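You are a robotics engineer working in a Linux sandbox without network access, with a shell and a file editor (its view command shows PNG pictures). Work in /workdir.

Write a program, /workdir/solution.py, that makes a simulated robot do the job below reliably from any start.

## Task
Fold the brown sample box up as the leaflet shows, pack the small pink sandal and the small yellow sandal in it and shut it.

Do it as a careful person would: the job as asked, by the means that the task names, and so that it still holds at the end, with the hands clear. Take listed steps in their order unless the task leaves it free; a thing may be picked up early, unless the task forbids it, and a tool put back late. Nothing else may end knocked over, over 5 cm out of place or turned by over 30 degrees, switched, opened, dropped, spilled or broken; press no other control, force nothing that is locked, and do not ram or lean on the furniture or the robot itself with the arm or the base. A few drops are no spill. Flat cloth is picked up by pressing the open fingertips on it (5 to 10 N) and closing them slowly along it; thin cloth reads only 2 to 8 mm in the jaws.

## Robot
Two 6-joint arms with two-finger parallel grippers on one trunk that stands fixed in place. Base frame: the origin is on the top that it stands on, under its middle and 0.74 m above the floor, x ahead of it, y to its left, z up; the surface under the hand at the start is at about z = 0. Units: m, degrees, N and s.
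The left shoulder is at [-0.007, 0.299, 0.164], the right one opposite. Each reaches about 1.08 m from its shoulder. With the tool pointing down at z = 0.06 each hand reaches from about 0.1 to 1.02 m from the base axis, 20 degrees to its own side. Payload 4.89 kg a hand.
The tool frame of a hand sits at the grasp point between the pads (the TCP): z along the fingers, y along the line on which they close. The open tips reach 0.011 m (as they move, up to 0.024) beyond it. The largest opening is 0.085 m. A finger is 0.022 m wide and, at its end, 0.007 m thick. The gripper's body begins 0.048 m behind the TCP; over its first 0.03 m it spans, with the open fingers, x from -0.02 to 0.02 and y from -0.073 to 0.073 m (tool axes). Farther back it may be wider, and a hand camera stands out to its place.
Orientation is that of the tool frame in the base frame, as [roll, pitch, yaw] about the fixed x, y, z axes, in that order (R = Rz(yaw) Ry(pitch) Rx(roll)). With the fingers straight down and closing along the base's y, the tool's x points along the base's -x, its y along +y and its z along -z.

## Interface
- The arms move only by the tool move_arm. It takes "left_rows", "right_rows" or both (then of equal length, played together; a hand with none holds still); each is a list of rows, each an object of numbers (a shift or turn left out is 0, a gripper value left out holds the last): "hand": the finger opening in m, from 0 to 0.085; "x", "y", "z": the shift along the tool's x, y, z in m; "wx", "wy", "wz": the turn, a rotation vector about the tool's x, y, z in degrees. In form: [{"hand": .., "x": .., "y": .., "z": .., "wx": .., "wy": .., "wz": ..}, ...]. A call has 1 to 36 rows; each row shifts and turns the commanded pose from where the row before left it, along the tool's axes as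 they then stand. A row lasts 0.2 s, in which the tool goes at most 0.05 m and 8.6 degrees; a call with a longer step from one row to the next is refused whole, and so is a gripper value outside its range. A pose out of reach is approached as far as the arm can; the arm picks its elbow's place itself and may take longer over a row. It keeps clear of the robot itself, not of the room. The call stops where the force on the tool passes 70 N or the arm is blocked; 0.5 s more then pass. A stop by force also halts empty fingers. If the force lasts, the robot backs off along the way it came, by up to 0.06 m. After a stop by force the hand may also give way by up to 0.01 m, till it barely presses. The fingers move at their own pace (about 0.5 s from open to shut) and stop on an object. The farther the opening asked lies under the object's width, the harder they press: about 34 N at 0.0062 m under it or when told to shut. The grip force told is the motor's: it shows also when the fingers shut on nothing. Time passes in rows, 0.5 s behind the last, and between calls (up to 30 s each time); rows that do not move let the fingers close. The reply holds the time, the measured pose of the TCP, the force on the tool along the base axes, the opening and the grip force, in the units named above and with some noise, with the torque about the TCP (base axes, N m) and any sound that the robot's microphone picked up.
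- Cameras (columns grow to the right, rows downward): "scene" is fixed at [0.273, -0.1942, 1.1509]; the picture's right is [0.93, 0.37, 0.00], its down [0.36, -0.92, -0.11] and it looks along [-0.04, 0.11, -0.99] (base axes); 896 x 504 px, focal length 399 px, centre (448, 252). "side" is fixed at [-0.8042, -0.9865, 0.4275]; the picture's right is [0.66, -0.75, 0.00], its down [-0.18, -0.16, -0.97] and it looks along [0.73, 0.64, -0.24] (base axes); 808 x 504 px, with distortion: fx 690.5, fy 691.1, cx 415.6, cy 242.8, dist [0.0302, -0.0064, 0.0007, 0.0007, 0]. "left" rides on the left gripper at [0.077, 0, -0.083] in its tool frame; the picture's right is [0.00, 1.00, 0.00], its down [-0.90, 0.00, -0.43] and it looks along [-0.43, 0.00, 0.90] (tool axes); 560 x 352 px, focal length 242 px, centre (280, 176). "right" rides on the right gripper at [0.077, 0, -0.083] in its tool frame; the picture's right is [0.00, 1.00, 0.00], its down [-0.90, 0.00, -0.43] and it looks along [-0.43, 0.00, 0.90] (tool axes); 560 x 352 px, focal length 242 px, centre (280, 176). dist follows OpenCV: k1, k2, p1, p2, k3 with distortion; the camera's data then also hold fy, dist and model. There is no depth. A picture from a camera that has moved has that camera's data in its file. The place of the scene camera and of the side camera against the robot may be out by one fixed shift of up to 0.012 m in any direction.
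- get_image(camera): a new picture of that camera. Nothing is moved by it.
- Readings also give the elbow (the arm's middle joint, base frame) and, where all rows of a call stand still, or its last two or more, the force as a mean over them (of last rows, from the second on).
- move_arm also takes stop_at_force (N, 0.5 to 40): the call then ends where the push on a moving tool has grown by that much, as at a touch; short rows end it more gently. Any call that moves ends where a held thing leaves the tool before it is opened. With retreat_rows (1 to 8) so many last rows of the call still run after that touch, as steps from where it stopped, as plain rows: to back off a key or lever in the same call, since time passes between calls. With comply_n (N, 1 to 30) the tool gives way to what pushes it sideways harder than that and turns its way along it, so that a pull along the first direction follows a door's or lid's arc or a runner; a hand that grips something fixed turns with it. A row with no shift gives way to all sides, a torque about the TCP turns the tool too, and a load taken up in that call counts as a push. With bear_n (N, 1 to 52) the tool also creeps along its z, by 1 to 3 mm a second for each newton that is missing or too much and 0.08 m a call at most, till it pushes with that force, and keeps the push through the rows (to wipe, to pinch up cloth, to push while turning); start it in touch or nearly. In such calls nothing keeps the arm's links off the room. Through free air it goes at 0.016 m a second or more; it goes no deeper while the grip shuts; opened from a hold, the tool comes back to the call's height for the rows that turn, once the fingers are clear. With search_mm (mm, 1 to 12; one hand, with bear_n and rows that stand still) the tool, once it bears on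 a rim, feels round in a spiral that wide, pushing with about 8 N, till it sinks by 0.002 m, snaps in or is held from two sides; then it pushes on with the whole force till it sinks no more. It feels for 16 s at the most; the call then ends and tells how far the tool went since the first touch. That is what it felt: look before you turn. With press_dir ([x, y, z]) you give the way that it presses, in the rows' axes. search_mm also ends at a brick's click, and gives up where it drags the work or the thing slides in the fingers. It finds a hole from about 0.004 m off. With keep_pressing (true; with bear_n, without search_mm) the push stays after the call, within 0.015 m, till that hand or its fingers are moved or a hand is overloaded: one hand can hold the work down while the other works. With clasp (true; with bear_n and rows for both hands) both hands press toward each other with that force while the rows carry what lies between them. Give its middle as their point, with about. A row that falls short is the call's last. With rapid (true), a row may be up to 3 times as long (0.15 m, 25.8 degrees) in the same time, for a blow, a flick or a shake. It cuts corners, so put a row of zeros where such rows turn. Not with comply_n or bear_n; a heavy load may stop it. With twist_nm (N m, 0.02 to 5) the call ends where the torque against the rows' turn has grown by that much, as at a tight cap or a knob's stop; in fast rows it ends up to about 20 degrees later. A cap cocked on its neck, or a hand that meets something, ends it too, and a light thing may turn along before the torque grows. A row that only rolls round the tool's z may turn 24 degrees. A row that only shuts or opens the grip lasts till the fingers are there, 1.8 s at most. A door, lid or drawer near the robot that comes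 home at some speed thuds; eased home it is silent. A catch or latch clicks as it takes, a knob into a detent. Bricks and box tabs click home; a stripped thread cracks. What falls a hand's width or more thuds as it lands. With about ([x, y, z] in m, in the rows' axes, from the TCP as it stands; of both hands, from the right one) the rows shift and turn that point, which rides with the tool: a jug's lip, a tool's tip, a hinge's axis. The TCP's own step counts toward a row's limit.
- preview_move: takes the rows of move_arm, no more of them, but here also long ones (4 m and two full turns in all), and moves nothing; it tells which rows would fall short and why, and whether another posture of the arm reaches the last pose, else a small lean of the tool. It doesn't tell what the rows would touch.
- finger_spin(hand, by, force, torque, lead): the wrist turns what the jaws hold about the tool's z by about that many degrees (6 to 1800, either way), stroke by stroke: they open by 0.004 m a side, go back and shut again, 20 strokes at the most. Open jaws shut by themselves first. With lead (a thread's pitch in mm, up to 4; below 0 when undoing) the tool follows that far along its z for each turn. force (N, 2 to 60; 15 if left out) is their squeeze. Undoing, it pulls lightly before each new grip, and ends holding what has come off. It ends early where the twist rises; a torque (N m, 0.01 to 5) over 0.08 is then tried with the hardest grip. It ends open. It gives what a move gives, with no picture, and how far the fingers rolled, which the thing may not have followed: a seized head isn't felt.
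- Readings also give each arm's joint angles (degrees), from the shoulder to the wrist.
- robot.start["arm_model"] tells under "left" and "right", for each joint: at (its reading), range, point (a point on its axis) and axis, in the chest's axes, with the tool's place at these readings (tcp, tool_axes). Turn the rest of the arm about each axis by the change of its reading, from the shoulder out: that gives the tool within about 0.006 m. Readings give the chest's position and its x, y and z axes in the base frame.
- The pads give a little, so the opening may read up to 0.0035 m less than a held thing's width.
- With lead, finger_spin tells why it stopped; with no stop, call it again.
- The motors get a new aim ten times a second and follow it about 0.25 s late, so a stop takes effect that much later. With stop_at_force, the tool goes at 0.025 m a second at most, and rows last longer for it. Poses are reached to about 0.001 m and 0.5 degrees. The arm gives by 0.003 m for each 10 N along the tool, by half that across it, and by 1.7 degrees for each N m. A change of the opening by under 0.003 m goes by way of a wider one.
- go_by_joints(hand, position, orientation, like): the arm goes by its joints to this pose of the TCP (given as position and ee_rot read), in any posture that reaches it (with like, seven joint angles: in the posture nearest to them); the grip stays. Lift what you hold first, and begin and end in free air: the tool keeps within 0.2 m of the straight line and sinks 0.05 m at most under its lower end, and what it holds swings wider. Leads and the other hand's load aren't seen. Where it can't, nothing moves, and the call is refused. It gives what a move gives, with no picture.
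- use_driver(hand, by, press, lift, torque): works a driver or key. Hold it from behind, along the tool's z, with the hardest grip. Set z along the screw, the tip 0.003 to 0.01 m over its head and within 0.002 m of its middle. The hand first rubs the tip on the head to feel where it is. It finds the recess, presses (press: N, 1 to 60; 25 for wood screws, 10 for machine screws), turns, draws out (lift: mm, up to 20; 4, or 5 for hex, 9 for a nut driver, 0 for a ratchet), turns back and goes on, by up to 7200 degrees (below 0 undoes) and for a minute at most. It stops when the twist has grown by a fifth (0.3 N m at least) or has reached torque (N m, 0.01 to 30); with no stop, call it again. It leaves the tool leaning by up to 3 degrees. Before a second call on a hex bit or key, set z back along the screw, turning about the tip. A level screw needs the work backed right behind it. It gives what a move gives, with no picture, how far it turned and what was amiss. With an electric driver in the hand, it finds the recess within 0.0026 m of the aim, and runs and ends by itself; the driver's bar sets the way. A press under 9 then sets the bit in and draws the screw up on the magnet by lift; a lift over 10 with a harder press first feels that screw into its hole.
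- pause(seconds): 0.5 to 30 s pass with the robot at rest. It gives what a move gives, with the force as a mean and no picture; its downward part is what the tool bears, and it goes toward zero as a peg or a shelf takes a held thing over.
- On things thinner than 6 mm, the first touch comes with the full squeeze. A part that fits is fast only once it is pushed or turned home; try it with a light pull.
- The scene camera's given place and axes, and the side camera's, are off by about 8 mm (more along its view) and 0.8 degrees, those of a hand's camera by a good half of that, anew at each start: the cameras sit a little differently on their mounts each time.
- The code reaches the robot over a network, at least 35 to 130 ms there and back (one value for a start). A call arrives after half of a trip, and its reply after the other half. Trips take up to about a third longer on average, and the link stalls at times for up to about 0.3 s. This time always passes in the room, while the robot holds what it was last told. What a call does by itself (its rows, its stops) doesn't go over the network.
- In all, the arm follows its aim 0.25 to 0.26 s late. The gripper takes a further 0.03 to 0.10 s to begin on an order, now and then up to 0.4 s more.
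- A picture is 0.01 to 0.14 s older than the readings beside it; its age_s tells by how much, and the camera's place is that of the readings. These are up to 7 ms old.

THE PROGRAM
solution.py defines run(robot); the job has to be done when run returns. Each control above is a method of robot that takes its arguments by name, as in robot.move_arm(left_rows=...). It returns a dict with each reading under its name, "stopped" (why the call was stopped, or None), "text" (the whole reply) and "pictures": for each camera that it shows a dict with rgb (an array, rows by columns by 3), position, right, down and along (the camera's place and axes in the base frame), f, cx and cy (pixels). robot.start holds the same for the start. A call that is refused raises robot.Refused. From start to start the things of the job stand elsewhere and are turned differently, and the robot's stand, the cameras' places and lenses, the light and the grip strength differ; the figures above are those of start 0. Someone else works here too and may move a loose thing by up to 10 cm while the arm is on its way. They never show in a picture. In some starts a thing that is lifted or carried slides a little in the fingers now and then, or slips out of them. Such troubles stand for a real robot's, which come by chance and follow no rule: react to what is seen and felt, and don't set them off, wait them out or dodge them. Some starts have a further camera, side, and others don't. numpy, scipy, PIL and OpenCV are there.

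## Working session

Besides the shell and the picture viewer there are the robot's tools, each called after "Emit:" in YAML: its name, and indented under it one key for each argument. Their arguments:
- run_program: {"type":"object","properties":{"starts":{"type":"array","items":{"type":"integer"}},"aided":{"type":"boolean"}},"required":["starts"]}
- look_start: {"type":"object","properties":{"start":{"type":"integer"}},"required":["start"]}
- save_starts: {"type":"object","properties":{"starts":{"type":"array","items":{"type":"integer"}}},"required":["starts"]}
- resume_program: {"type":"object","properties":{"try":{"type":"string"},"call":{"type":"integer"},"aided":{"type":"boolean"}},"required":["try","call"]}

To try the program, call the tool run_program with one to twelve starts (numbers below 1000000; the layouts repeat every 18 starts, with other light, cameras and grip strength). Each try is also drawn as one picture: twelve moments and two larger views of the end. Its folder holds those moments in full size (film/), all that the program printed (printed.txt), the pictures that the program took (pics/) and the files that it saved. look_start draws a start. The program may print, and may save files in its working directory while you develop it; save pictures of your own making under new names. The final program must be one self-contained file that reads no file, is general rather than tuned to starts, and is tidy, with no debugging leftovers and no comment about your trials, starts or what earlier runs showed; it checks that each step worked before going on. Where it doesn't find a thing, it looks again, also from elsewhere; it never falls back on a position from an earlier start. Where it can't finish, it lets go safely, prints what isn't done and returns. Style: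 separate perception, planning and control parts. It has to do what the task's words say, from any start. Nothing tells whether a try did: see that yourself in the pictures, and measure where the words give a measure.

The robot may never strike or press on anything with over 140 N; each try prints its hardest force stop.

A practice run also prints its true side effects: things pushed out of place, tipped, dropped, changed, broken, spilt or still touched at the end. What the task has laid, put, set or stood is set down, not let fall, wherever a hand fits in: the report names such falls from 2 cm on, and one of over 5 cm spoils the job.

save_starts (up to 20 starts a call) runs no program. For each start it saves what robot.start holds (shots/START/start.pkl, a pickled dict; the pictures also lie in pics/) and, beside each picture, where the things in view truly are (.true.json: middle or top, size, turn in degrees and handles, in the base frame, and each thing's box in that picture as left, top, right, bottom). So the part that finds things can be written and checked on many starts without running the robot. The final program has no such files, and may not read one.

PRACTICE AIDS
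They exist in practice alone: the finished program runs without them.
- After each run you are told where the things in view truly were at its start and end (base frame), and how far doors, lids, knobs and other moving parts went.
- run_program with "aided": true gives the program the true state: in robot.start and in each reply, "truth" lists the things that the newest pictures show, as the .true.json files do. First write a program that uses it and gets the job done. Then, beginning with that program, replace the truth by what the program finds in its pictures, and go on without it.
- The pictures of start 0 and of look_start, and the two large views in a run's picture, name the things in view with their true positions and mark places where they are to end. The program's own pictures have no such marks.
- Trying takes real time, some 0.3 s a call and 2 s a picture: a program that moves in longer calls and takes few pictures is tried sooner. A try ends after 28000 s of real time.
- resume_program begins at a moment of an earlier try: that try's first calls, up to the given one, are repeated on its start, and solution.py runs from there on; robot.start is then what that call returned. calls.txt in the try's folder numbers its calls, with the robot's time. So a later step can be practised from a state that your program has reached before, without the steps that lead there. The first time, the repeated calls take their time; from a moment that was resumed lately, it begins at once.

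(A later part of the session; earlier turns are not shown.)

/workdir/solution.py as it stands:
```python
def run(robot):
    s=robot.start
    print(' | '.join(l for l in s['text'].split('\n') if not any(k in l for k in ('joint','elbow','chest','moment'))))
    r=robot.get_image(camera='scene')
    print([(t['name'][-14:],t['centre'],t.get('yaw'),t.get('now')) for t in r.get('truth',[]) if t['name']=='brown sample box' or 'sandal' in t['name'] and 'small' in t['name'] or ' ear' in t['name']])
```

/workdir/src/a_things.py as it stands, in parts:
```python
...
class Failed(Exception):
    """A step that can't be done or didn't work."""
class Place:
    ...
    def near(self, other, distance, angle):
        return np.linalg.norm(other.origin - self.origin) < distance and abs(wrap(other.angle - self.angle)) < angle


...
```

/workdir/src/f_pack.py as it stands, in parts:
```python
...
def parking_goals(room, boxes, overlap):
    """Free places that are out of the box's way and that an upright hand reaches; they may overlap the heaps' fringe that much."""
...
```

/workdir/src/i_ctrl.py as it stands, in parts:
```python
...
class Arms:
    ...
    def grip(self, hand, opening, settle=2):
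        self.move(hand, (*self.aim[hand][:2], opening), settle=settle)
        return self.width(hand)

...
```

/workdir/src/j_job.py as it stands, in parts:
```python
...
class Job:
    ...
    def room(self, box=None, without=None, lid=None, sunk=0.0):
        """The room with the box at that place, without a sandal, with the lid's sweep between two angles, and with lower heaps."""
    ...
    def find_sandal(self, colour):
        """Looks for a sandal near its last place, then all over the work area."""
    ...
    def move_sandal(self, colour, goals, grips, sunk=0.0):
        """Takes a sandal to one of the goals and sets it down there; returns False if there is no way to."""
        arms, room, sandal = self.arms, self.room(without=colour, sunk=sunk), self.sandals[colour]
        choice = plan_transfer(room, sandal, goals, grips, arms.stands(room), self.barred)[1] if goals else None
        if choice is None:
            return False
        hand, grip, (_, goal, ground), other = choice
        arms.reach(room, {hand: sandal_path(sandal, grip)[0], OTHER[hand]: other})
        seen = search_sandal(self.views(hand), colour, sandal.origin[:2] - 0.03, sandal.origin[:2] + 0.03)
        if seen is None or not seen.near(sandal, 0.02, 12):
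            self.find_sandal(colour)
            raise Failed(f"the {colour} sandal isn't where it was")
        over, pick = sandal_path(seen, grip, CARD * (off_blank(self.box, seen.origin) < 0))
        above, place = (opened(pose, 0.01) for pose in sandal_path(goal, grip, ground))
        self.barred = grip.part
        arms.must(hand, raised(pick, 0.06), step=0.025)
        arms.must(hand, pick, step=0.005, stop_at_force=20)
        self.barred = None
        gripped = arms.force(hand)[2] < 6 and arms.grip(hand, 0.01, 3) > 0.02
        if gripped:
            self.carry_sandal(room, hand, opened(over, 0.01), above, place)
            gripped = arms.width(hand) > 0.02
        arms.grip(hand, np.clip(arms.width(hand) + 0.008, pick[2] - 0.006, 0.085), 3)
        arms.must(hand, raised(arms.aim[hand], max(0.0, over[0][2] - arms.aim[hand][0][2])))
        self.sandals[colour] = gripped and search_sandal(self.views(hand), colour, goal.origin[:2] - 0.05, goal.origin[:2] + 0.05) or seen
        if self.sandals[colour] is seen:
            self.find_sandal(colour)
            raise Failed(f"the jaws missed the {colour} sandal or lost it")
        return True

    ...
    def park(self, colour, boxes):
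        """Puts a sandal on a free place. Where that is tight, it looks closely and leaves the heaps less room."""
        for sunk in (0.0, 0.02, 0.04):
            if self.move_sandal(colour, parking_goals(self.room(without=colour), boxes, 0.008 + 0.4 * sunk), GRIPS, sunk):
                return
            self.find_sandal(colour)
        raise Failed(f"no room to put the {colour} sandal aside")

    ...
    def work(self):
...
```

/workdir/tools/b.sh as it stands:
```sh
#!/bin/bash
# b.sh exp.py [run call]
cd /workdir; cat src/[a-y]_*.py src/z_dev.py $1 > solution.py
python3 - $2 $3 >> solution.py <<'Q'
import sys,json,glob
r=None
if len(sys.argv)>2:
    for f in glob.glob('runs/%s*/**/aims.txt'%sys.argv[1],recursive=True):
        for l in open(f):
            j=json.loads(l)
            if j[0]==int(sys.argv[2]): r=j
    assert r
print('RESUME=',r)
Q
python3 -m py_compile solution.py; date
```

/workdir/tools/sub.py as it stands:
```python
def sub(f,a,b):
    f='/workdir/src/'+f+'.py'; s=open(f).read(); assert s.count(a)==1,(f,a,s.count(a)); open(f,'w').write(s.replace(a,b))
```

```bash
cd /workdir; cat > /tmp/e.py <<'E'
exec(open('/workdir/tools/sub.py').read())
sub('j_job','''        """Puts a sandal on a free place. Where that is tight, it looks closely and leaves the heaps less room."""
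''','''        """Puts a sandal on a free place. Where that is tight, it looks closely, leaves the heaps less room, or moves the other one."""
''')
sub('j_job','''            self.find_sandal(colour)
        raise Failed(f"no room to put the {colour} sandal aside")
''','''            self.find_sandal(colour)
        for other in set(self.sandals) - {colour}:
            goals = parking_goals(self.room(without=other), boxes, 0.016)
            self.move_sandal(other, [goal for goal in goals if not goal[1].near(self.sandals[other], 0.05, 181)], GRIPS, 0.02)
        raise Failed(f"no room to put the {colour} sandal aside")
''')
E
python3 /tmp/e.py; grep -h -E "held thing|slid|slip|thud" runs/0[789]*/log.txt | awk '{print $2}' | sort | uniq -c; grep -h "Trouble" runs/0[89]*/printed.txt | sort | uniq -c | sort -rn | cut -c1-150; cat > exp/heel.py <<'E'
def main(spy,job):
    global grip_cost
    grip_cost=lambda grip,barred: abs(abs(grip.lean)-(34 if job.packed else 0))*2e-4+0.05*(grip.part!='heel')
    job.work()
E
tools/b.sh exp/heel.py 090_start58 310
```

```text
      5 Trouble
      1 carry_sandal
      8 roll_front
      1 twist_ear
     16 Trouble with the step 'fold the left side up': no room to put the yellow sandal aside
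      8 Trouble with the step 'pack the pink sandal': no room to put the pink sandal aside
      5 Trouble with the step 'pull the blank clear': no room to slide the blank
      3 Trouble with the step 'fold the right wing': no room to work on the box
      2 Trouble with the step 'pack the pink sandal': the jaws missed the pink sandal or lost it
      1 Trouble with the step 'turn an ear in': the yellow sandal isn't where it was
      1 Trouble with the step 'raise the back wall': the yellow sandal isn't where it was
      1 Trouble with the step 'pack the yellow sandal': the jaws missed the yellow sandal or lost it
      1 Trouble with the step 'fold the right wing': the fingertips don't catch the panel's edge
      1 Trouble with the step 'fold the left side up': the left hand was stopped (fell short)
      1 Trouble with the step 'fold the flap': the pink sandal isn't where it was
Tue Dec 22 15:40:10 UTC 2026
```

Emit:
resume_program:
  try: "090_start58"
  call: 310
  aided: true

```text
start 58: the program ran to its end; ended at 601 s after 59 calls; force stops 0; side effects: none; picture: runs/094_start58/film.png
truly, at the start (base frame, m): brown sample box middle [0.184, -0.26, 0.002], turned 173.0 degrees; small pink sandal middle [0.038, 0.195, 0.015], turned 5.0 degrees; brown sample box inside top [0.184, -0.262, 0.003], turned 173.0 degrees; small yellow sandal middle [0.106, 0.099, 0.015], turned -174.0 degrees; folded teal t-shirt middle [0.467, -0.724, 0.029], turned -89.0 degrees; folded teal t-shirt middle [0.484, -0.719, 0.009], turned -91.0 degrees; grey t-shirt middle [0.43, -0.019, 0.047]; brown sample box left front ear middle [0.327, -0.165, 0.002], turned to -0.0 degrees (shut 90.0, open 0.0); brown sample box left lid wing middle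 [0.274, -0.503, 0.002], turned to 0.0 degrees (shut 90.0, open 0.0); brown sample box inner wall middle [0.206, -0.082, 0.002], turned to -0.0 degrees (shut 90.0, open 0.0); brown sample box wall top middle [0.202, -0.113, 0.002], turned to -0.0 degrees (shut 90.0, open 0.0); brown sample box front wall middle [0.198, -0.146, 0.002], turned to -0.0 degrees (shut 90.0, open 0.0); brown sample box left back ear middle [0.299, -0.388, 0.002], turned to 0.0 degrees (shut 90.0, open 0.0); brown sample box left side middle [0.313, -0.277, 0.002], turned to 0.0 degrees (shut 90.0, open 0.0); box leaflet middle [0.626, -0.286, 0.133], turned -88.0 degrees; bent shank middle [0.258, 0.212, 0.035], turned 0.0 degrees
truly, at the end (base frame, m): brown sample box middle [0.191, -0.129, 0.002], turned -144.0 degrees; small pink sandal middle [0.166, -0.152, 0.018], turned -55.0 degrees; small yellow sandal middle [0.217, -0.109, 0.018], turned 126.0 degrees; brown sample box wall top middle [0.141, -0.061, 0.06], turned to 81.5 degrees (shut 90.0, open 0.0); brown sample box lid middle [0.195, -0.135, 0.057], turned to 93.9 degrees (shut 90.0, open 0.0); brown sample box back wall middle [0.242, -0.2, 0.031], turned to 87.9 degrees (shut 90.0, open 0.0); brown sample box front wall middle [0.139, -0.059, 0.031], turned to 89.6 degrees (shut 90.0, open 0.0); brown sample box left back ear middle [0.298, -0.154, 0.03], turned to 89.5 degrees (shut 90.0, open 0.0); brown sample box inner wall middle [0.144, -0.065, 0.032], turned to 97.7 degrees (shut 90.0, open 0.0); brown sample box lid flap middle [0.146, -0.068, 0.03], turned to 86.0 degrees (shut 90.0, open 0.0); brown sample box left front ear middle [0.2, -0.019, 0.03], turned to 89.6 degrees (shut 90.0, open 0.0); brown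 sample box left lid wing middle [0.271, -0.075, 0.034], turned to 90.5 degrees (shut 90.0, open 0.0); brown sample box left side middle [0.273, -0.069, 0.031], turned to 90.2 degrees (shut 90.0, open 0.0); brown sample box right back ear middle [0.181, -0.239, 0.031], turned to 89.8 degrees (shut 90.0, open 0.0); brown sample box right front ear middle [0.083, -0.104, 0.031], turned to 89.6 degrees (shut 90.0, open 0.0); brown sample box right lid wing middle [0.115, -0.189, 0.034], turned to 91.7 degrees (shut 90.0, open 0.0)
truly, parts that move: brown sample box left front ear turns from 90 (shut) to 0 (open) degrees: -0 at the start, -78.8 to 160.6 on the way, 89.6 at the end; brown sample box left lid wing turns from 90 (shut) to 0 (open) degrees: 0 at the start, 0 to 172 on the way, 90.5 at the end; brown sample box inner wall turns from 90 (shut) to 0 (open) degrees: -0 at the start, -0.1 to 122.8 on the way, 97.7 at the end; brown sample box wall top turns from 90 (shut) to 0 (open) degrees: -0 at the start, -0.5 to 82.3 on the way, 81.5 at the end; brown sample box front wall turns from 90 (shut) to 0 (open) degrees: -0 at the start, -5.6 to 90.5 on the way, 89.6 at the end; brown sample box left back ear turns from 90 (shut) to 0 (open) degrees: 0 at the start, -78.9 to 160.2 on the way, 89.5 at the end; brown sample box left side turns from 90 (shut) to 0 (open) degrees: 0 at the start, 0 to 161.7 on the way, 90.2 at the end; brown sample box back wall turns from 90 (shut) to 0 (open) degrees: -0 at the start, -4.1 to 90.5 on the way, 87.9 at the end
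```

```bash
cd /workdir; grep -v FIT runs/094_start58/log.txt | head -50 | cut -c1-140
```

```text
STEP pack the pink sandal #310 t0 15:45:50 (192,-128,36.6) [0.2 -0.6 -0.4]
transfer 0.005 ('left', 'heel', 0, -17, 0, '(167,-150,-53.4)') 0.0s
 #314 reach l 10 [ 33 372 153] F [0 0 0] w51.5 [0 1] 0  bw=35 fw=90 iw=98 lbe=93 lf=61 lfe=90 llw=90 ls=90 rbe=92 rfe=90 rlw=92 rs=89 wt=82 
sandal pink (39,196,5.5) [1.1 0.9 0.5] (0.015, 0)
 #316 move_sandal l 3 [ 34 375  87] F [ 1  0 -1] w51.5 [0 1] 0   
 #317 move_sandal l 12 [ 32 375  27] F [ 0 -1  0] w51.5 [0 1] 0   
 #318 move_sandal l 4 [ 32 376  27] F [0 0 2] w38.7 [0 1] 0   
 #319 carry_sandal l 5 [ 34 374 152] F [ 0  0 -1] w38.7 [0 1] 0   
 #320 reach l 13 [-34  42 153] F [0 0 0] w38.7 [0 1] 0   
 #321 carry_sandal l 5 [-32  39  52] F [ 0 -1 -1] w38.7 [0 1] 0   
 #322 carry_sandal l 3 [-33  41  33] F [ 0 -1  0] w38.7 [0 1] 0   
 #323 move_sandal l 4 [-33  41  33] F [0 0 0] w46.9 [0 1] 0   
 #324 move_sandal l 4 [-33  41 157] F [1 0 0] w46.9 [0 1] 0   
sandal pink (168,-151,-54.0) [0.0 1.9 1.0] (0.018, 0)
STEP pack the yellow sandal #328 t539 15:46:08 (192,-129,36.6) [0.3 -1.2 -0.4]
transfer -0.001 ('left', 'heel', 0, 17, 0, '(220,-111,126.6)') 0.1s
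 #332 reach l 32 [170 222 153] F [ 1  1 -1] w52.7 [0 1] 0   
sandal yellow (165,150,-180.0) [-2.0 1.0 0.0] (0.015, 0)
 #334 move_sandal l 3 [170 221  88] F [0 0 0] w52.7 [0 1] 0   
 #335 move_sandal l 12 [169 221  28] F [-1  0  0] w52.7 [0 1] 0   
 #336 move_sandal l 4 [169 221  28] F [ 1 -2  1] w38.9 [0 1] 0   
 #337 carry_sandal l 5 [167 222 155] F [ 1  0 -1] w38.9 [0 1] 0   
 #338 reach l 8 [ 35 -34 156] F [0 0 0] w38.9 [0 1] 0   
 #339 carry_sandal l 5 [ 32 -31  53] F [ 0  0 -1] w38.9 [0 1] 0   
 #340 carry_sandal l 3 [ 32 -31  32] F [ 0  0 -1] w38.9 [0 1] 0   
 #341 move_sandal l 4 [ 31 -31  32] F [0 0 0] w46.8 [0 1] 0   
 #342 move_sandal l 4 [ 31 -31 154] F [0 0 0] w46.8 [0 1] 0   
sandal yellow (217,-110,127.0) [-1.2 1.3 1.0] (0.018, 0)
STEP shut the lid #346 t563 15:46:23 (192,-129,36.5) [0.4 -1.2 -0.5]
pair 0.004 ('right', 12, 81) 0.3s
pair 0.004 ('right', 12, 81) 0.2s
 #347 reach r 14 [  22 -357  160] F [ 1 -1  0] w0.0 [0 1] 0   
 #348 reach l 13 [143  90 154] F [0 0 0] w0.1 [0 1] 0   
 #352 pin l 2 [98 86 91] F [-1  0  0] w0.1 [ 0 -1] 0   
 #353 pin l 2 [100  85  87] F [-4  3 18] w0.1 [ 0 -1] 0  rfe=91 
 #354 pin l 1 [100  85  87] F [-4  7 26] w0.1 [ 0 -1] 0   
 #355 push_lid r 22 [ 25 -30 157] F [ 0 -1  0] w0.0 [ 0 -1] -1  bw=90 lid=43 
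 #356 push_lid r 8 [ 26 -57 122] F [0 0 0] w85.3 [ 0 -1] -1   
 #357 push_lid r 7 [ 27 -59  75] F [ 0 -2  1] w85.3 [ 0 -1] -1  lid=66 
 #358 unpin l 4 [138  89 154] F [0 0 0] w0.1 [ 0 -1] -1  lid=65 
 #359 reach l 13 [ 25 137 138] F [0 0 0] w0.1 [ 0 -1] -1   
 #360 tuck_flap l 2 [ 27 138  91] F [0 0 0] w0.1 [ 0 -1] -1  lid=66 rfe=90 
 #361 tuck_flap l 9 [25 90 90] F [1 3 0] w0.1 [ 0 -1] -1  lf=97 lid=64 
 #362 tuck_flap r 6 [ 26 -61  59] F [ 2 -1  2] w85.5 [-1  0] -1  bw=87 lbe=91 lf=94 lid=82 rbe=90 
 #363 tuck_flap l 4 [ 26 135 140] F [ 1  0 -1] w0.1 [-1  0] -1   
 #364 tuck_flap r 9 [ 25 -60  42] F [-1  0  3] w85.2 [-1  0] -1  bw=88 lbe=90 lf=86 lid=94 
 #365 tuck_flap r 4 [ 26 -67 144] F [0 0 0] w85.2 [-1 -2] -1   
END #369 t601 15:47:00 bw=88 fw=90 iw=98 lbe=90 lf=86 lfe=90 lid=94 llw=90 ls=90 rbe=90 rfe=90 rlw=92 rs=89 wt=82 shirt=430,-20
```

```bash
cd /workdir && cat tools/final.sh && tools/final.sh; wc solution.py src/*.py; python -c "import ast;ast.parse(open('solution.py').read())"; grep -n "open(\|pickle\|truth\|DEBUG\|imwrite\|\.save" solution.py
```

```text
#!/bin/bash
cd /workdir; cat src/[a-y]_*.py > solution.py; python3 -c "import ast;ast.parse(open('/workdir/solution.py').read())"; wc solution.py; md5sum solution.py; date
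  1952  12194 100011 solution.py
d9444b9b09564721f85552474438c60b  solution.py
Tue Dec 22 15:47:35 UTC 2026
  1952  12194 100011 solution.py
    85    285   2166 src/a_base.py
    90    604   4287 src/a_things.py
   325   2243  18259 src/a_vision.py
   147   1235   8259 src/b_kin.py
   243   1410  11665 src/c_plan.py
    81    581   4466 src/d_view.py
   244   1806  13345 src/e_fold.py
    76    600   4524 src/f_pack.py
   149    714   7015 src/i_ctrl.py
   512   2716  26025 src/j_job.py
    83    423   5960 src/z_dev.py
  3987  24811 205982 total
```

Emit:
run_program:
  starts: [59,60,61,62,63,64,65,66,67,74,75]

```text
start 59: the program ran to its end; ended at 638 s after 387 calls; force stops 0; side effects: none; picture: runs/095_start59/film.png
truly, at the start (base frame, m): brown sample box middle [0.233, -0.234, 0.002], turned 167.0 degrees; small pink sandal middle [0.068, 0.202, 0.015], turned -75.0 degrees; brown sample box inside top [0.232, -0.236, 0.003], turned 167.0 degrees; small yellow sandal middle [0.203, 0.069, 0.015], turned -21.0 degrees; grey t-shirt middle [0.429, -0.019, 0.047]; box leaflet middle [0.607, -0.296, 0.133], turned -91.0 degrees; brown sample box left front ear middle [0.385, -0.153, 0.002], turned to -0.0 degrees (shut 90.0, open 0.0); brown sample box inner wall middle [0.272, -0.059, 0.004], turned to 0.7 degrees (shut 90.0, open 0.0); folded teal t-shirt middle [0.467, -0.724, 0.029], turned -89.0 degrees; jewel stud middle [0.438, 0.234, 0.022], turned 0.0 degrees; brown sample box wall top middle [0.265, -0.09, 0.003], turned to 0.8 degrees (shut 90.0, open 0.0); folded teal t-shirt middle [0.484, -0.719, 0.009], turned -91.0 degrees; brown sample box front wall middle [0.258, -0.121, 0.002], turned to 0.9 degrees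 (shut 90.0, open 0.0); tall silver strap middle [0.47, 0.302, 0.034], turned 0.0 degrees; brown sample box left side middle [0.36, -0.263, 0.002], turned to 0.0 degrees (shut 90.0, open 0.0); low glitter strap middle [0.524, 0.302, 0.025], turned 0.0 degrees
truly, at the end (base frame, m): brown sample box middle [0.19, -0.131, 0.002], turned -143.0 degrees; small pink sandal middle [0.163, -0.153, 0.018], turned 128.0 degrees; small yellow sandal middle [0.218, -0.113, 0.018], turned 127.0 degrees; brown sample box wall top middle [0.14, -0.064, 0.06], turned to 84.7 degrees (shut 90.0, open 0.0); brown sample box lid middle [0.195, -0.137, 0.059], turned to 92.4 degrees (shut 90.0, open 0.0); brown sample box back wall middle [0.243, -0.201, 0.031], turned to 87.8 degrees (shut 90.0, open 0.0); brown sample box front wall middle [0.138, -0.061, 0.031], turned to 89.5 degrees (shut 90.0, open 0.0); brown sample box lid flap middle [0.145, -0.071, 0.034], turned to 87.5 degrees (shut 90.0, open 0.0); brown sample box inner wall middle [0.143, -0.067, 0.032], turned to 94.6 degrees (shut 90.0, open 0.0); brown sample box left back ear middle [0.298, -0.154, 0.03], turned to 89.5 degrees (shut 90.0, open 0.0); brown sample box left front ear middle [0.198, -0.021, 0.03], turned to 89.6 degrees (shut 90.0, open 0.0); brown sample box left lid wing middle [0.27, -0.076, 0.037], turned to 90.5 degrees (shut 90.0, open 0.0); brown sample box right front ear middle [0.082, -0.107, 0.031], turned to 89.6 degrees (shut 90.0, open 0.0); brown sample box left side middle [0.272, -0.07, 0.031], turned to 90.2 degrees (shut 90.0, open 0.0); brown sample box right lid wing middle [0.116, -0.191, 0.037], turned to 92.3 degrees (shut 90.0, open 0.0); brown sample box right side middle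 [0.109, -0.192, 0.031], turned to 89.3 degrees (shut 90.0, open 0.0)
truly, parts that move: brown sample box left front ear turns from 90 (shut) to 0 (open) degrees: -0 at the start, -78.8 to 160.6 on the way, 89.6 at the end; brown sample box inner wall turns from 90 (shut) to 0 (open) degrees: 0.7 at the start, 0.1 to 130.9 on the way, 94.6 at the end; brown sample box wall top turns from 90 (shut) to 0 (open) degrees: 0.8 at the start, -0.7 to 86.2 on the way, 84.7 at the end; brown sample box front wall turns from 90 (shut) to 0 (open) degrees: 0.9 at the start, -3.8 to 90.5 on the way, 89.5 at the end; brown sample box left side turns from 90 (shut) to 0 (open) degrees: 0 at the start, 0 to 161.8 on the way, 90.2 at the end; brown sample box left lid wing turns from 90 (shut) to 0 (open) degrees: 0 at the start, 0 to 172 on the way, 90.5 at the end; brown sample box left back ear turns from 90 (shut) to 0 (open) degrees: 0.4 at the start, -78.9 to 159.6 on the way, 89.5 at the end; brown sample box back wall turns from 90 (shut) to 0 (open) degrees: 0 at the start, -4.5 to 90.5 on the way, 87.8 at the end
The box is folded, packed and shut.

start 60: the program ran to its end; ended at 703 s after 416 calls; force stops 0; side effects: work shirt was pushed out of place; picture: runs/095_start60/film.png
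truly, at the start (base frame, m): brown sample box middle [0.142, -0.188, 0.002], turned -92.0 degrees; small pink sandal middle [0.073, 0.209, 0.015], turned -63.0 degrees; brown sample box inside top [0.144, -0.188, 0.003], turned -92.0 degrees; small yellow sandal middle [0.262, 0.076, 0.015], turned -1.0 degrees; grey t-shirt middle [0.43, -0.019, 0.048]; jewel stud middle [0.438, 0.234, 0.022], turned 0.0 degrees; box leaflet middle [0.627, -0.326, 0.133], turned -95.0 degrees; folded teal t-shirt middle [0.467, -0.724, 0.029], turned -89.0 degrees; low glitter strap middle [0.524, 0.302, 0.025], turned 0.0 degrees; tall silver strap middle [0.47, 0.302, 0.034], turned 0.0 degrees; brown sample box left lid wing middle [0.376, -0.075, 0.003], turned to 0.0 degrees (shut 90.0, open 0.0); folded teal t-shirt middle [0.484, -0.719, 0.009], turned -91.0 degrees; brown sample box lid flap middle [0.474, -0.198, 0.005], turned to -0.0 degrees (shut 90.0, open 0.0); brown sample box right lid wing middle [0.368, -0.315, 0.003], turned to -0.0 degrees (shut 90.0, open 0.0); padded heel pin middle [0.498, 0.386, 0.033], turned 0.0 degrees; bent shank middle [0.257, 0.212, 0.035], turned 0.0 degrees
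truly, at the end (base frame, m): brown sample box middle [0.191, -0.129, 0.002], turned -143.0 degrees; small pink sandal middle [0.218, -0.11, 0.018], turned 125.0 degrees; brown sample box inside top [0.192, -0.13, 0.003], turned -143.0 degrees; small yellow sandal middle [0.167, -0.153, 0.018], turned -53.0 degrees; brown sample box wall top middle [0.141, -0.062, 0.06], turned to 80.7 degrees (shut 90.0, open 0.0); brown sample box lid middle [0.195, -0.134, 0.058], turned to 93.0 degrees (shut 90.0, open 0.0); brown sample box back wall middle [0.243, -0.199, 0.031], turned to 87.9 degrees (shut 90.0, open 0.0); brown sample box front wall middle [0.139, -0.059, 0.031], turned to 89.6 degrees (shut 90.0, open 0.0); brown sample box inner wall middle [0.143, -0.065, 0.032], turned to 98.5 degrees (shut 90.0, open 0.0); brown sample box lid flap middle [0.146, -0.068, 0.032], turned to 86.8 degrees (shut 90.0, open 0.0); brown sample box left back ear middle [0.298, -0.153, 0.03], turned to 89.5 degrees (shut 90.0, open 0.0); brown sample box left front ear middle [0.199, -0.019, 0.03], turned to 89.6 degrees (shut 90.0, open 0.0); brown sample box left lid wing middle [0.271, -0.074, 0.035], turned to 90.2 degrees (shut 90.0, open 0.0); brown sample box left side middle [0.272, -0.068, 0.031], turned to 90.4 degrees (shut 90.0, open 0.0); brown sample box right front ear middle [0.083, -0.105, 0.031], turned to 89.6 degrees (shut 90.0, open 0.0); brown sample box right lid wing middle [0.116, -0.189, 0.036], turned to 92.1 degrees (shut 90.0, open 0.0)
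truly, parts that move: brown sample box left lid wing turns from 90 (shut) to 0 (open) degrees: 0 at the start, 0 to 172 on the way, 90.2 at the end; brown sample box lid flap turns from 90 (shut) to 0 (open) degrees: -0 at the start, -0.1 to 121.7 on the way, 86.8 at the end; brown sample box right lid wing turns from 90 (shut) to 0 (open) degrees: -0 at the start, -0 to 172 on the way, 92.1 at the end; brown sample box front wall turns from 90 (shut) to 0 (open) degrees: -0 at the start, -4.6 to 90.5 on the way, 89.6 at the end; brown sample box left side turns from 90 (shut) to 0 (open) degrees: -0 at the start, -0 to 161.4 on the way, 90.4 at the end; brown sample box back wall turns from 90 (shut) to 0 (open) degrees: 0.5 at the start, -4.8 to 90.5 on the way, 87.9 at the end; brown sample box wall top turns from 90 (shut) to 0 (open) degrees: 0 at the start, -0.6 to 81.4 on the way, 80.7 at the end; brown sample box left front ear turns from 90 (shut) to 0 (open) degrees: -0 at the start, -78.7 to 160.3 on the way, 89.6 at the end
The box is folded, packed and shut.

start 61: the program ran to its end; ended at 636 s after 381 calls; force stops 0; side effects: none; picture: runs/095_start61/film.png
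truly, at the start (base frame, m): brown sample box middle [0.176, -0.203, 0.002], turned -170.0 degrees; small pink sandal middle [0.091, 0.222, 0.015], turned -2.0 degrees; brown sample box inside top [0.176, -0.204, 0.003], turned -170.0 degrees; small yellow sandal middle [0.113, 0.09, 0.015], turned -78.0 degrees; box leaflet middle [0.627, -0.299, 0.133], turned -92.0 degrees; grey t-shirt middle [0.43, -0.019, 0.047]; jewel stud middle [0.438, 0.234, 0.022], turned 0.0 degrees; low glitter strap middle [0.524, 0.302, 0.025], turned 0.0 degrees; tall silver strap middle [0.47, 0.302, 0.034], turned 0.0 degrees; brown sample box left lid wing middle [0.334, -0.408, 0.002], turned to 0.0 degrees (shut 90.0, open 0.0); brown sample box left back ear middle [0.324, -0.291, 0.002], turned to 0.0 degrees (shut 90.0, open 0.0); padded heel pin middle [0.498, 0.386, 0.033], turned 0.0 degrees; bent shank middle [0.257, 0.212, 0.035], turned 0.0 degrees; right footbed middle [0.311, 0.294, 0.033], turned 0.0 degrees; brown sample box left side middle [0.304, -0.18, 0.002], turned to 0.0 degrees (shut 90.0, open 0.0)
truly, at the end (base frame, m): brown sample box middle [0.193, -0.133, 0.002], turned -143.0 degrees; brown sample box inside top [0.194, -0.134, 0.003], turned -143.0 degrees; brown sample box wall top middle [0.143, -0.066, 0.06], turned to 81.6 degrees (shut 90.0, open 0.0); brown sample box lid middle [0.197, -0.138, 0.058], turned to 93.3 degrees (shut 90.0, open 0.0); brown sample box back wall middle [0.245, -0.203, 0.031], turned to 87.9 degrees (shut 90.0, open 0.0); brown sample box front wall middle [0.141, -0.063, 0.031], turned to 89.6 degrees (shut 90.0, open 0.0); brown sample box inner wall middle [0.145, -0.069, 0.032], turned to 97.6 degrees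 (shut 90.0, open 0.0); brown sample box lid flap middle [0.148, -0.073, 0.032], turned to 86.6 degrees (shut 90.0, open 0.0); brown sample box left back ear middle [0.3, -0.157, 0.031], turned to 89.5 degrees (shut 90.0, open 0.0); brown sample box left front ear middle [0.201, -0.023, 0.031], turned to 89.6 degrees (shut 90.0, open 0.0); brown sample box left lid wing middle [0.273, -0.078, 0.035], turned to 90.0 degrees (shut 90.0, open 0.0); brown sample box right front ear middle [0.085, -0.109, 0.031], turned to 89.6 degrees (shut 90.0, open 0.0); brown sample box left side middle [0.274, -0.072, 0.031], turned to 89.9 degrees (shut 90.0, open 0.0); brown sample box right lid wing middle [0.118, -0.194, 0.035], turned to 92.1 degrees (shut 90.0, open 0.0); brown sample box right side middle [0.111, -0.194, 0.031], turned to 89.5 degrees (shut 90.0, open 0.0); grey t-shirt middle [0.43, -0.019, 0.047]
truly, parts that move: brown sample box left lid wing turns from 90 (shut) to 0 (open) degrees: 0 at the start, 0 to 172 on the way, 90 at the end; brown sample box left back ear turns from 90 (shut) to 0 (open) degrees: 0 at the start, -78.9 to 158.8 on the way, 89.5 at the end; brown sample box left side turns from 90 (shut) to 0 (open) degrees: 0 at the start, 0 to 161.6 on the way, 89.9 at the end; brown sample box front wall turns from 90 (shut) to 0 (open) degrees: -0 at the start, -5.2 to 90.5 on the way, 89.6 at the end; brown sample box back wall turns from 90 (shut) to 0 (open) degrees: -0 at the start, -4.5 to 90.5 on the way, 87.9 at the end; brown sample box wall top turns from 90 (shut) to 0 (open) degrees: -0 at the start, -0.6 to 81.9 on the way, 81.6 at the end; brown sample box left front ear turns from 90 (shut) to 0 (open) degrees: -0 at the start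, -78.8 to 160.6 on the way, 89.6 at the end; brown sample box right side turns from 90 (shut) to 0 (open) degrees: 0 at the start, 0 to 162.2 on the way, 89.5 at the end
The box is folded, packed and shut.

start 62: the program ran to its end; ended at 655 s after 385 calls; force stops 0; side effects: none; picture: runs/095_start62/film.png
truly, at the start (base frame, m): brown sample box middle [0.115, -0.206, 0.002], turned -178.0 degrees; small pink sandal middle [0.103, 0.128, 0.015], turned -9.0 degrees; brown sample box inside top [0.115, -0.208, 0.003], turned -178.0 degrees; small yellow sandal middle [0.133, 0.05, 0.015], turned 0.0 degrees; grey t-shirt middle [0.43, -0.019, 0.047]; box leaflet middle [0.627, -0.323, 0.133], turned -89.0 degrees; brown sample box left front ear middle [0.241, -0.089, 0.002], turned to -0.0 degrees (shut 90.0, open 0.0); folded teal t-shirt middle [0.467, -0.724, 0.029], turned -89.0 degrees; folded teal t-shirt middle [0.484, -0.719, 0.009], turned -91.0 degrees; brown sample box left lid wing middle [0.243, -0.431, 0.002], turned to 0.0 degrees (shut 90.0, open 0.0); brown sample box left side middle [0.246, -0.201, 0.002], turned to 0.0 degrees (shut 90.0, open 0.0); bent shank middle [0.257, 0.212, 0.035], turned 0.0 degrees; brown sample box left back ear middle [0.25, -0.314, 0.002], turned to 0.0 degrees (shut 90.0, open 0.0); jewel stud middle [0.438, 0.234, 0.022], turned 0.0 degrees; brown sample box wall top middle [0.11, -0.058, 0.002], turned to -0.0 degrees (shut 90.0, open 0.0); brown sample box front wall middle [0.111, -0.09, 0.002], turned to -0.0 degrees (shut 90.0, open 0.0)
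truly, at the end (base frame, m): brown sample box middle [0.19, -0.13, 0.002], turned -143.0 degrees; small pink sandal middle [0.216, -0.11, 0.018], turned 128.0 degrees; small yellow sandal middle [0.164, -0.152, 0.018], turned -55.0 degrees; brown sample box wall top middle [0.139, -0.063, 0.06], turned to 84.8 degrees (shut 90.0, open 0.0); brown sample box lid middle [0.194, -0.135, 0.059], turned to 92.8 degrees (shut 90.0, open 0.0); brown sample box back wall middle [0.243, -0.2, 0.031], turned to 87.9 degrees (shut 90.0, open 0.0); brown sample box front wall middle [0.137, -0.061, 0.031], turned to 89.5 degrees (shut 90.0, open 0.0); brown sample box inner wall middle [0.142, -0.066, 0.032], turned to 94.5 degrees (shut 90.0, open 0.0); brown sample box lid flap middle [0.144, -0.07, 0.033], turned to 87.1 degrees (shut 90.0, open 0.0); brown sample box left back ear middle [0.298, -0.153, 0.031], turned to 89.5 degrees (shut 90.0, open 0.0); brown sample box left front ear middle [0.197, -0.02, 0.031], turned to 89.6 degrees (shut 90.0, open 0.0); brown sample box left lid wing middle [0.269, -0.074, 0.036], turned to 90.5 degrees (shut 90.0, open 0.0); brown sample box right back ear middle [0.183, -0.24, 0.031], turned to 89.6 degrees (shut 90.0, open 0.0); brown sample box left side middle [0.271, -0.068, 0.031], turned to 90.0 degrees (shut 90.0, open 0.0); brown sample box right front ear middle [0.082, -0.107, 0.031], turned to 89.6 degrees (shut 90.0, open 0.0); brown sample box right lid wing middle [0.116, -0.191, 0.036], turned to 91.9 degrees (shut 90.0, open 0.0)
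truly, parts that move: brown sample box left front ear turns from 90 (shut) to 0 (open) degrees: -0 at the start, -78.9 to 159.6 on the way, 89.6 at the end; brown sample box left lid wing turns from 90 (shut) to 0 (open) degrees: 0 at the start, 0 to 172 on the way, 90.5 at the end; brown sample box left side turns from 90 (shut) to 0 (open) degrees: 0 at the start, 0 to 161.8 on the way, 90 at the end; brown sample box left back ear turns from 90 (shut) to 0 (open) degrees: 0 at the start, -78.8 to 159.5 on the way, 89.5 at the end; brown sample box wall top turns from 90 (shut) to 0 (open) degrees: -0 at the start, -0.6 to 84.8 on the way, 84.8 at the end; brown sample box front wall turns from 90 (shut) to 0 (open) degrees: -0 at the start, -3.5 to 90.5 on the way, 89.5 at the end; brown sample box back wall turns from 90 (shut) to 0 (open) degrees: -0 at the start, -3.8 to 90.5 on the way, 87.9 at the end; brown sample box inner wall turns from 90 (shut) to 0 (open) degrees: -0 at the start, -0 to 126.2 on the way, 94.5 at the end
The box is folded, packed and shut.

start 63: the program ran to its end; ended at 677 s after 401 calls; force stops 0; side effects: none; picture: runs/095_start63/film.png
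truly, at the start (base frame, m): brown sample box middle [0.098, -0.214, 0.002], turned -147.0 degrees; small pink sandal middle [0.143, 0.131, 0.015], turned 178.0 degrees; brown sample box inside top [0.099, -0.215, 0.003], turned -147.0 degrees; small yellow sandal middle [0.21, 0.025, 0.015], turned -12.0 degrees; grey t-shirt middle [0.43, -0.019, 0.047]; folded teal t-shirt middle [0.467, -0.724, 0.029], turned -89.0 degrees; folded teal t-shirt middle [0.484, -0.719, 0.009], turned -91.0 degrees; jewel stud middle [0.438, 0.234, 0.022], turned 0.0 degrees; brown sample box lid flap middle [0.28, -0.492, 0.002], turned to 0.0 degrees (shut 90.0, open 0.0); box leaflet middle [0.61, -0.319, 0.133], turned -93.0 degrees; bent shank middle [0.257, 0.212, 0.035], turned 0.0 degrees; tall silver strap middle [0.47, 0.302, 0.034], turned 0.0 degrees; brown sample box left side middle [0.208, -0.142, 0.002], turned to 0.0 degrees (shut 90.0, open 0.0); low glitter strap middle [0.524, 0.302, 0.025], turned 0.0 degrees; brown sample box left back ear middle [0.269, -0.237, 0.002], turned to 0.0 degrees (shut 90.0, open 0.0); right footbed middle [0.311, 0.294, 0.033], turned 0.0 degrees
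truly, at the end (base frame, m): brown sample box middle [0.191, -0.132, 0.002], turned -143.0 degrees; small pink sandal middle [0.216, -0.109, 0.018], turned 126.0 degrees; brown sample box inside top [0.192, -0.133, 0.003], turned -143.0 degrees; small yellow sandal middle [0.167, -0.154, 0.018], turned -52.0 degrees; brown sample box wall top middle [0.14, -0.065, 0.06], turned to 82.6 degrees (shut 90.0, open 0.0); brown sample box lid middle [0.195, -0.137, 0.057], turned to 93.9 degrees (shut 90.0, open 0.0); brown sample box back wall middle [0.244, -0.201, 0.031], turned to 87.9 degrees (shut 90.0, open 0.0); brown sample box front wall middle [0.138, -0.063, 0.031], turned to 89.6 degrees (shut 90.0, open 0.0); brown sample box inner wall middle [0.142, -0.068, 0.032], turned to 96.7 degrees (shut 90.0, open 0.0); brown sample box lid flap middle [0.145, -0.072, 0.03], turned to 86.0 degrees (shut 90.0, open 0.0); brown sample box left front ear middle [0.198, -0.021, 0.031], turned to 89.6 degrees (shut 90.0, open 0.0); brown sample box left lid wing middle [0.27, -0.076, 0.034], turned to 90.3 degrees (shut 90.0, open 0.0); brown sample box left side middle [0.272, -0.07, 0.031], turned to 89.7 degrees (shut 90.0, open 0.0); brown sample box right front ear middle [0.083, -0.109, 0.031], turned to 89.6 degrees (shut 90.0, open 0.0); brown sample box right side middle [0.11, -0.193, 0.031], turned to 89.6 degrees (shut 90.0, open 0.0); grey t-shirt middle [0.43, -0.019, 0.047]
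truly, parts that move: brown sample box lid flap turns from 90 (shut) to 0 (open) degrees: 0 at the start, -0.1 to 122.9 on the way, 86 at the end; brown sample box left side turns from 90 (shut) to 0 (open) degrees: 0 at the start, 0 to 161.9 on the way, 89.7 at the end; brown sample box left back ear turns from 90 (shut) to 0 (open) degrees: 0 at the start, -78.8 to 160.1 on the way, 89.6 at the end; brown sample box left lid wing turns from 90 (shut) to 0 (open) degrees: 0 at the start, 0 to 172 on the way, 90.3 at the end; brown sample box front wall turns from 90 (shut) to 0 (open) degrees: -0 at the start, -3.4 to 90.5 on the way, 89.6 at the end; brown sample box wall top turns from 90 (shut) to 0 (open) degrees: -0 at the start, -0.6 to 82.6 on the way, 82.6 at the end; brown sample box left front ear turns from 90 (shut) to 0 (open) degrees: -0 at the start, -78.8 to 160.7 on the way, 89.6 at the end; brown sample box inner wall turns from 90 (shut) to 0 (open) degrees: -0 at the start, -0 to 131.4 on the way, 96.7 at the end
Trouble with the step 'fold the left side up': the jaws missed the yellow sandal or lost it
The box is folded, packed and shut.

start 64: the program ran to its end; ended at 625 s after 369 calls; force stops 0; side effects: none; picture: runs/095_start64/film.png
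truly, at the start (base frame, m): brown sample box middle [0.09, -0.188, 0.002], turned -179.0 degrees; small pink sandal middle [0.02, 0.171, 0.015], turned -126.0 degrees; brown sample box inside top [0.09, -0.19, 0.003], turned -179.0 degrees; small yellow sandal middle [0.133, 0.05, 0.015], turned 0.0 degrees; grey t-shirt middle [0.43, -0.019, 0.047]; folded teal t-shirt middle [0.467, -0.724, 0.029], turned -89.0 degrees; folded teal t-shirt middle [0.484, -0.719, 0.009], turned -91.0 degrees; box leaflet middle [0.645, -0.289, 0.133], turned -91.0 degrees; jewel stud middle [0.438, 0.234, 0.022], turned 0.0 degrees; brown sample box left front ear middle [0.218, -0.073, 0.002], turned to -0.0 degrees (shut 90.0, open 0.0); bent shank middle [0.257, 0.212, 0.035], turned 0.0 degrees; brown sample box left side middle [0.22, -0.186, 0.002], turned to 0.0 degrees (shut 90.0, open 0.0); tall silver strap middle [0.47, 0.302, 0.034], turned 0.0 degrees; low glitter strap middle [0.524, 0.302, 0.025], turned 0.0 degrees; right footbed middle [0.311, 0.294, 0.033], turned 0.0 degrees
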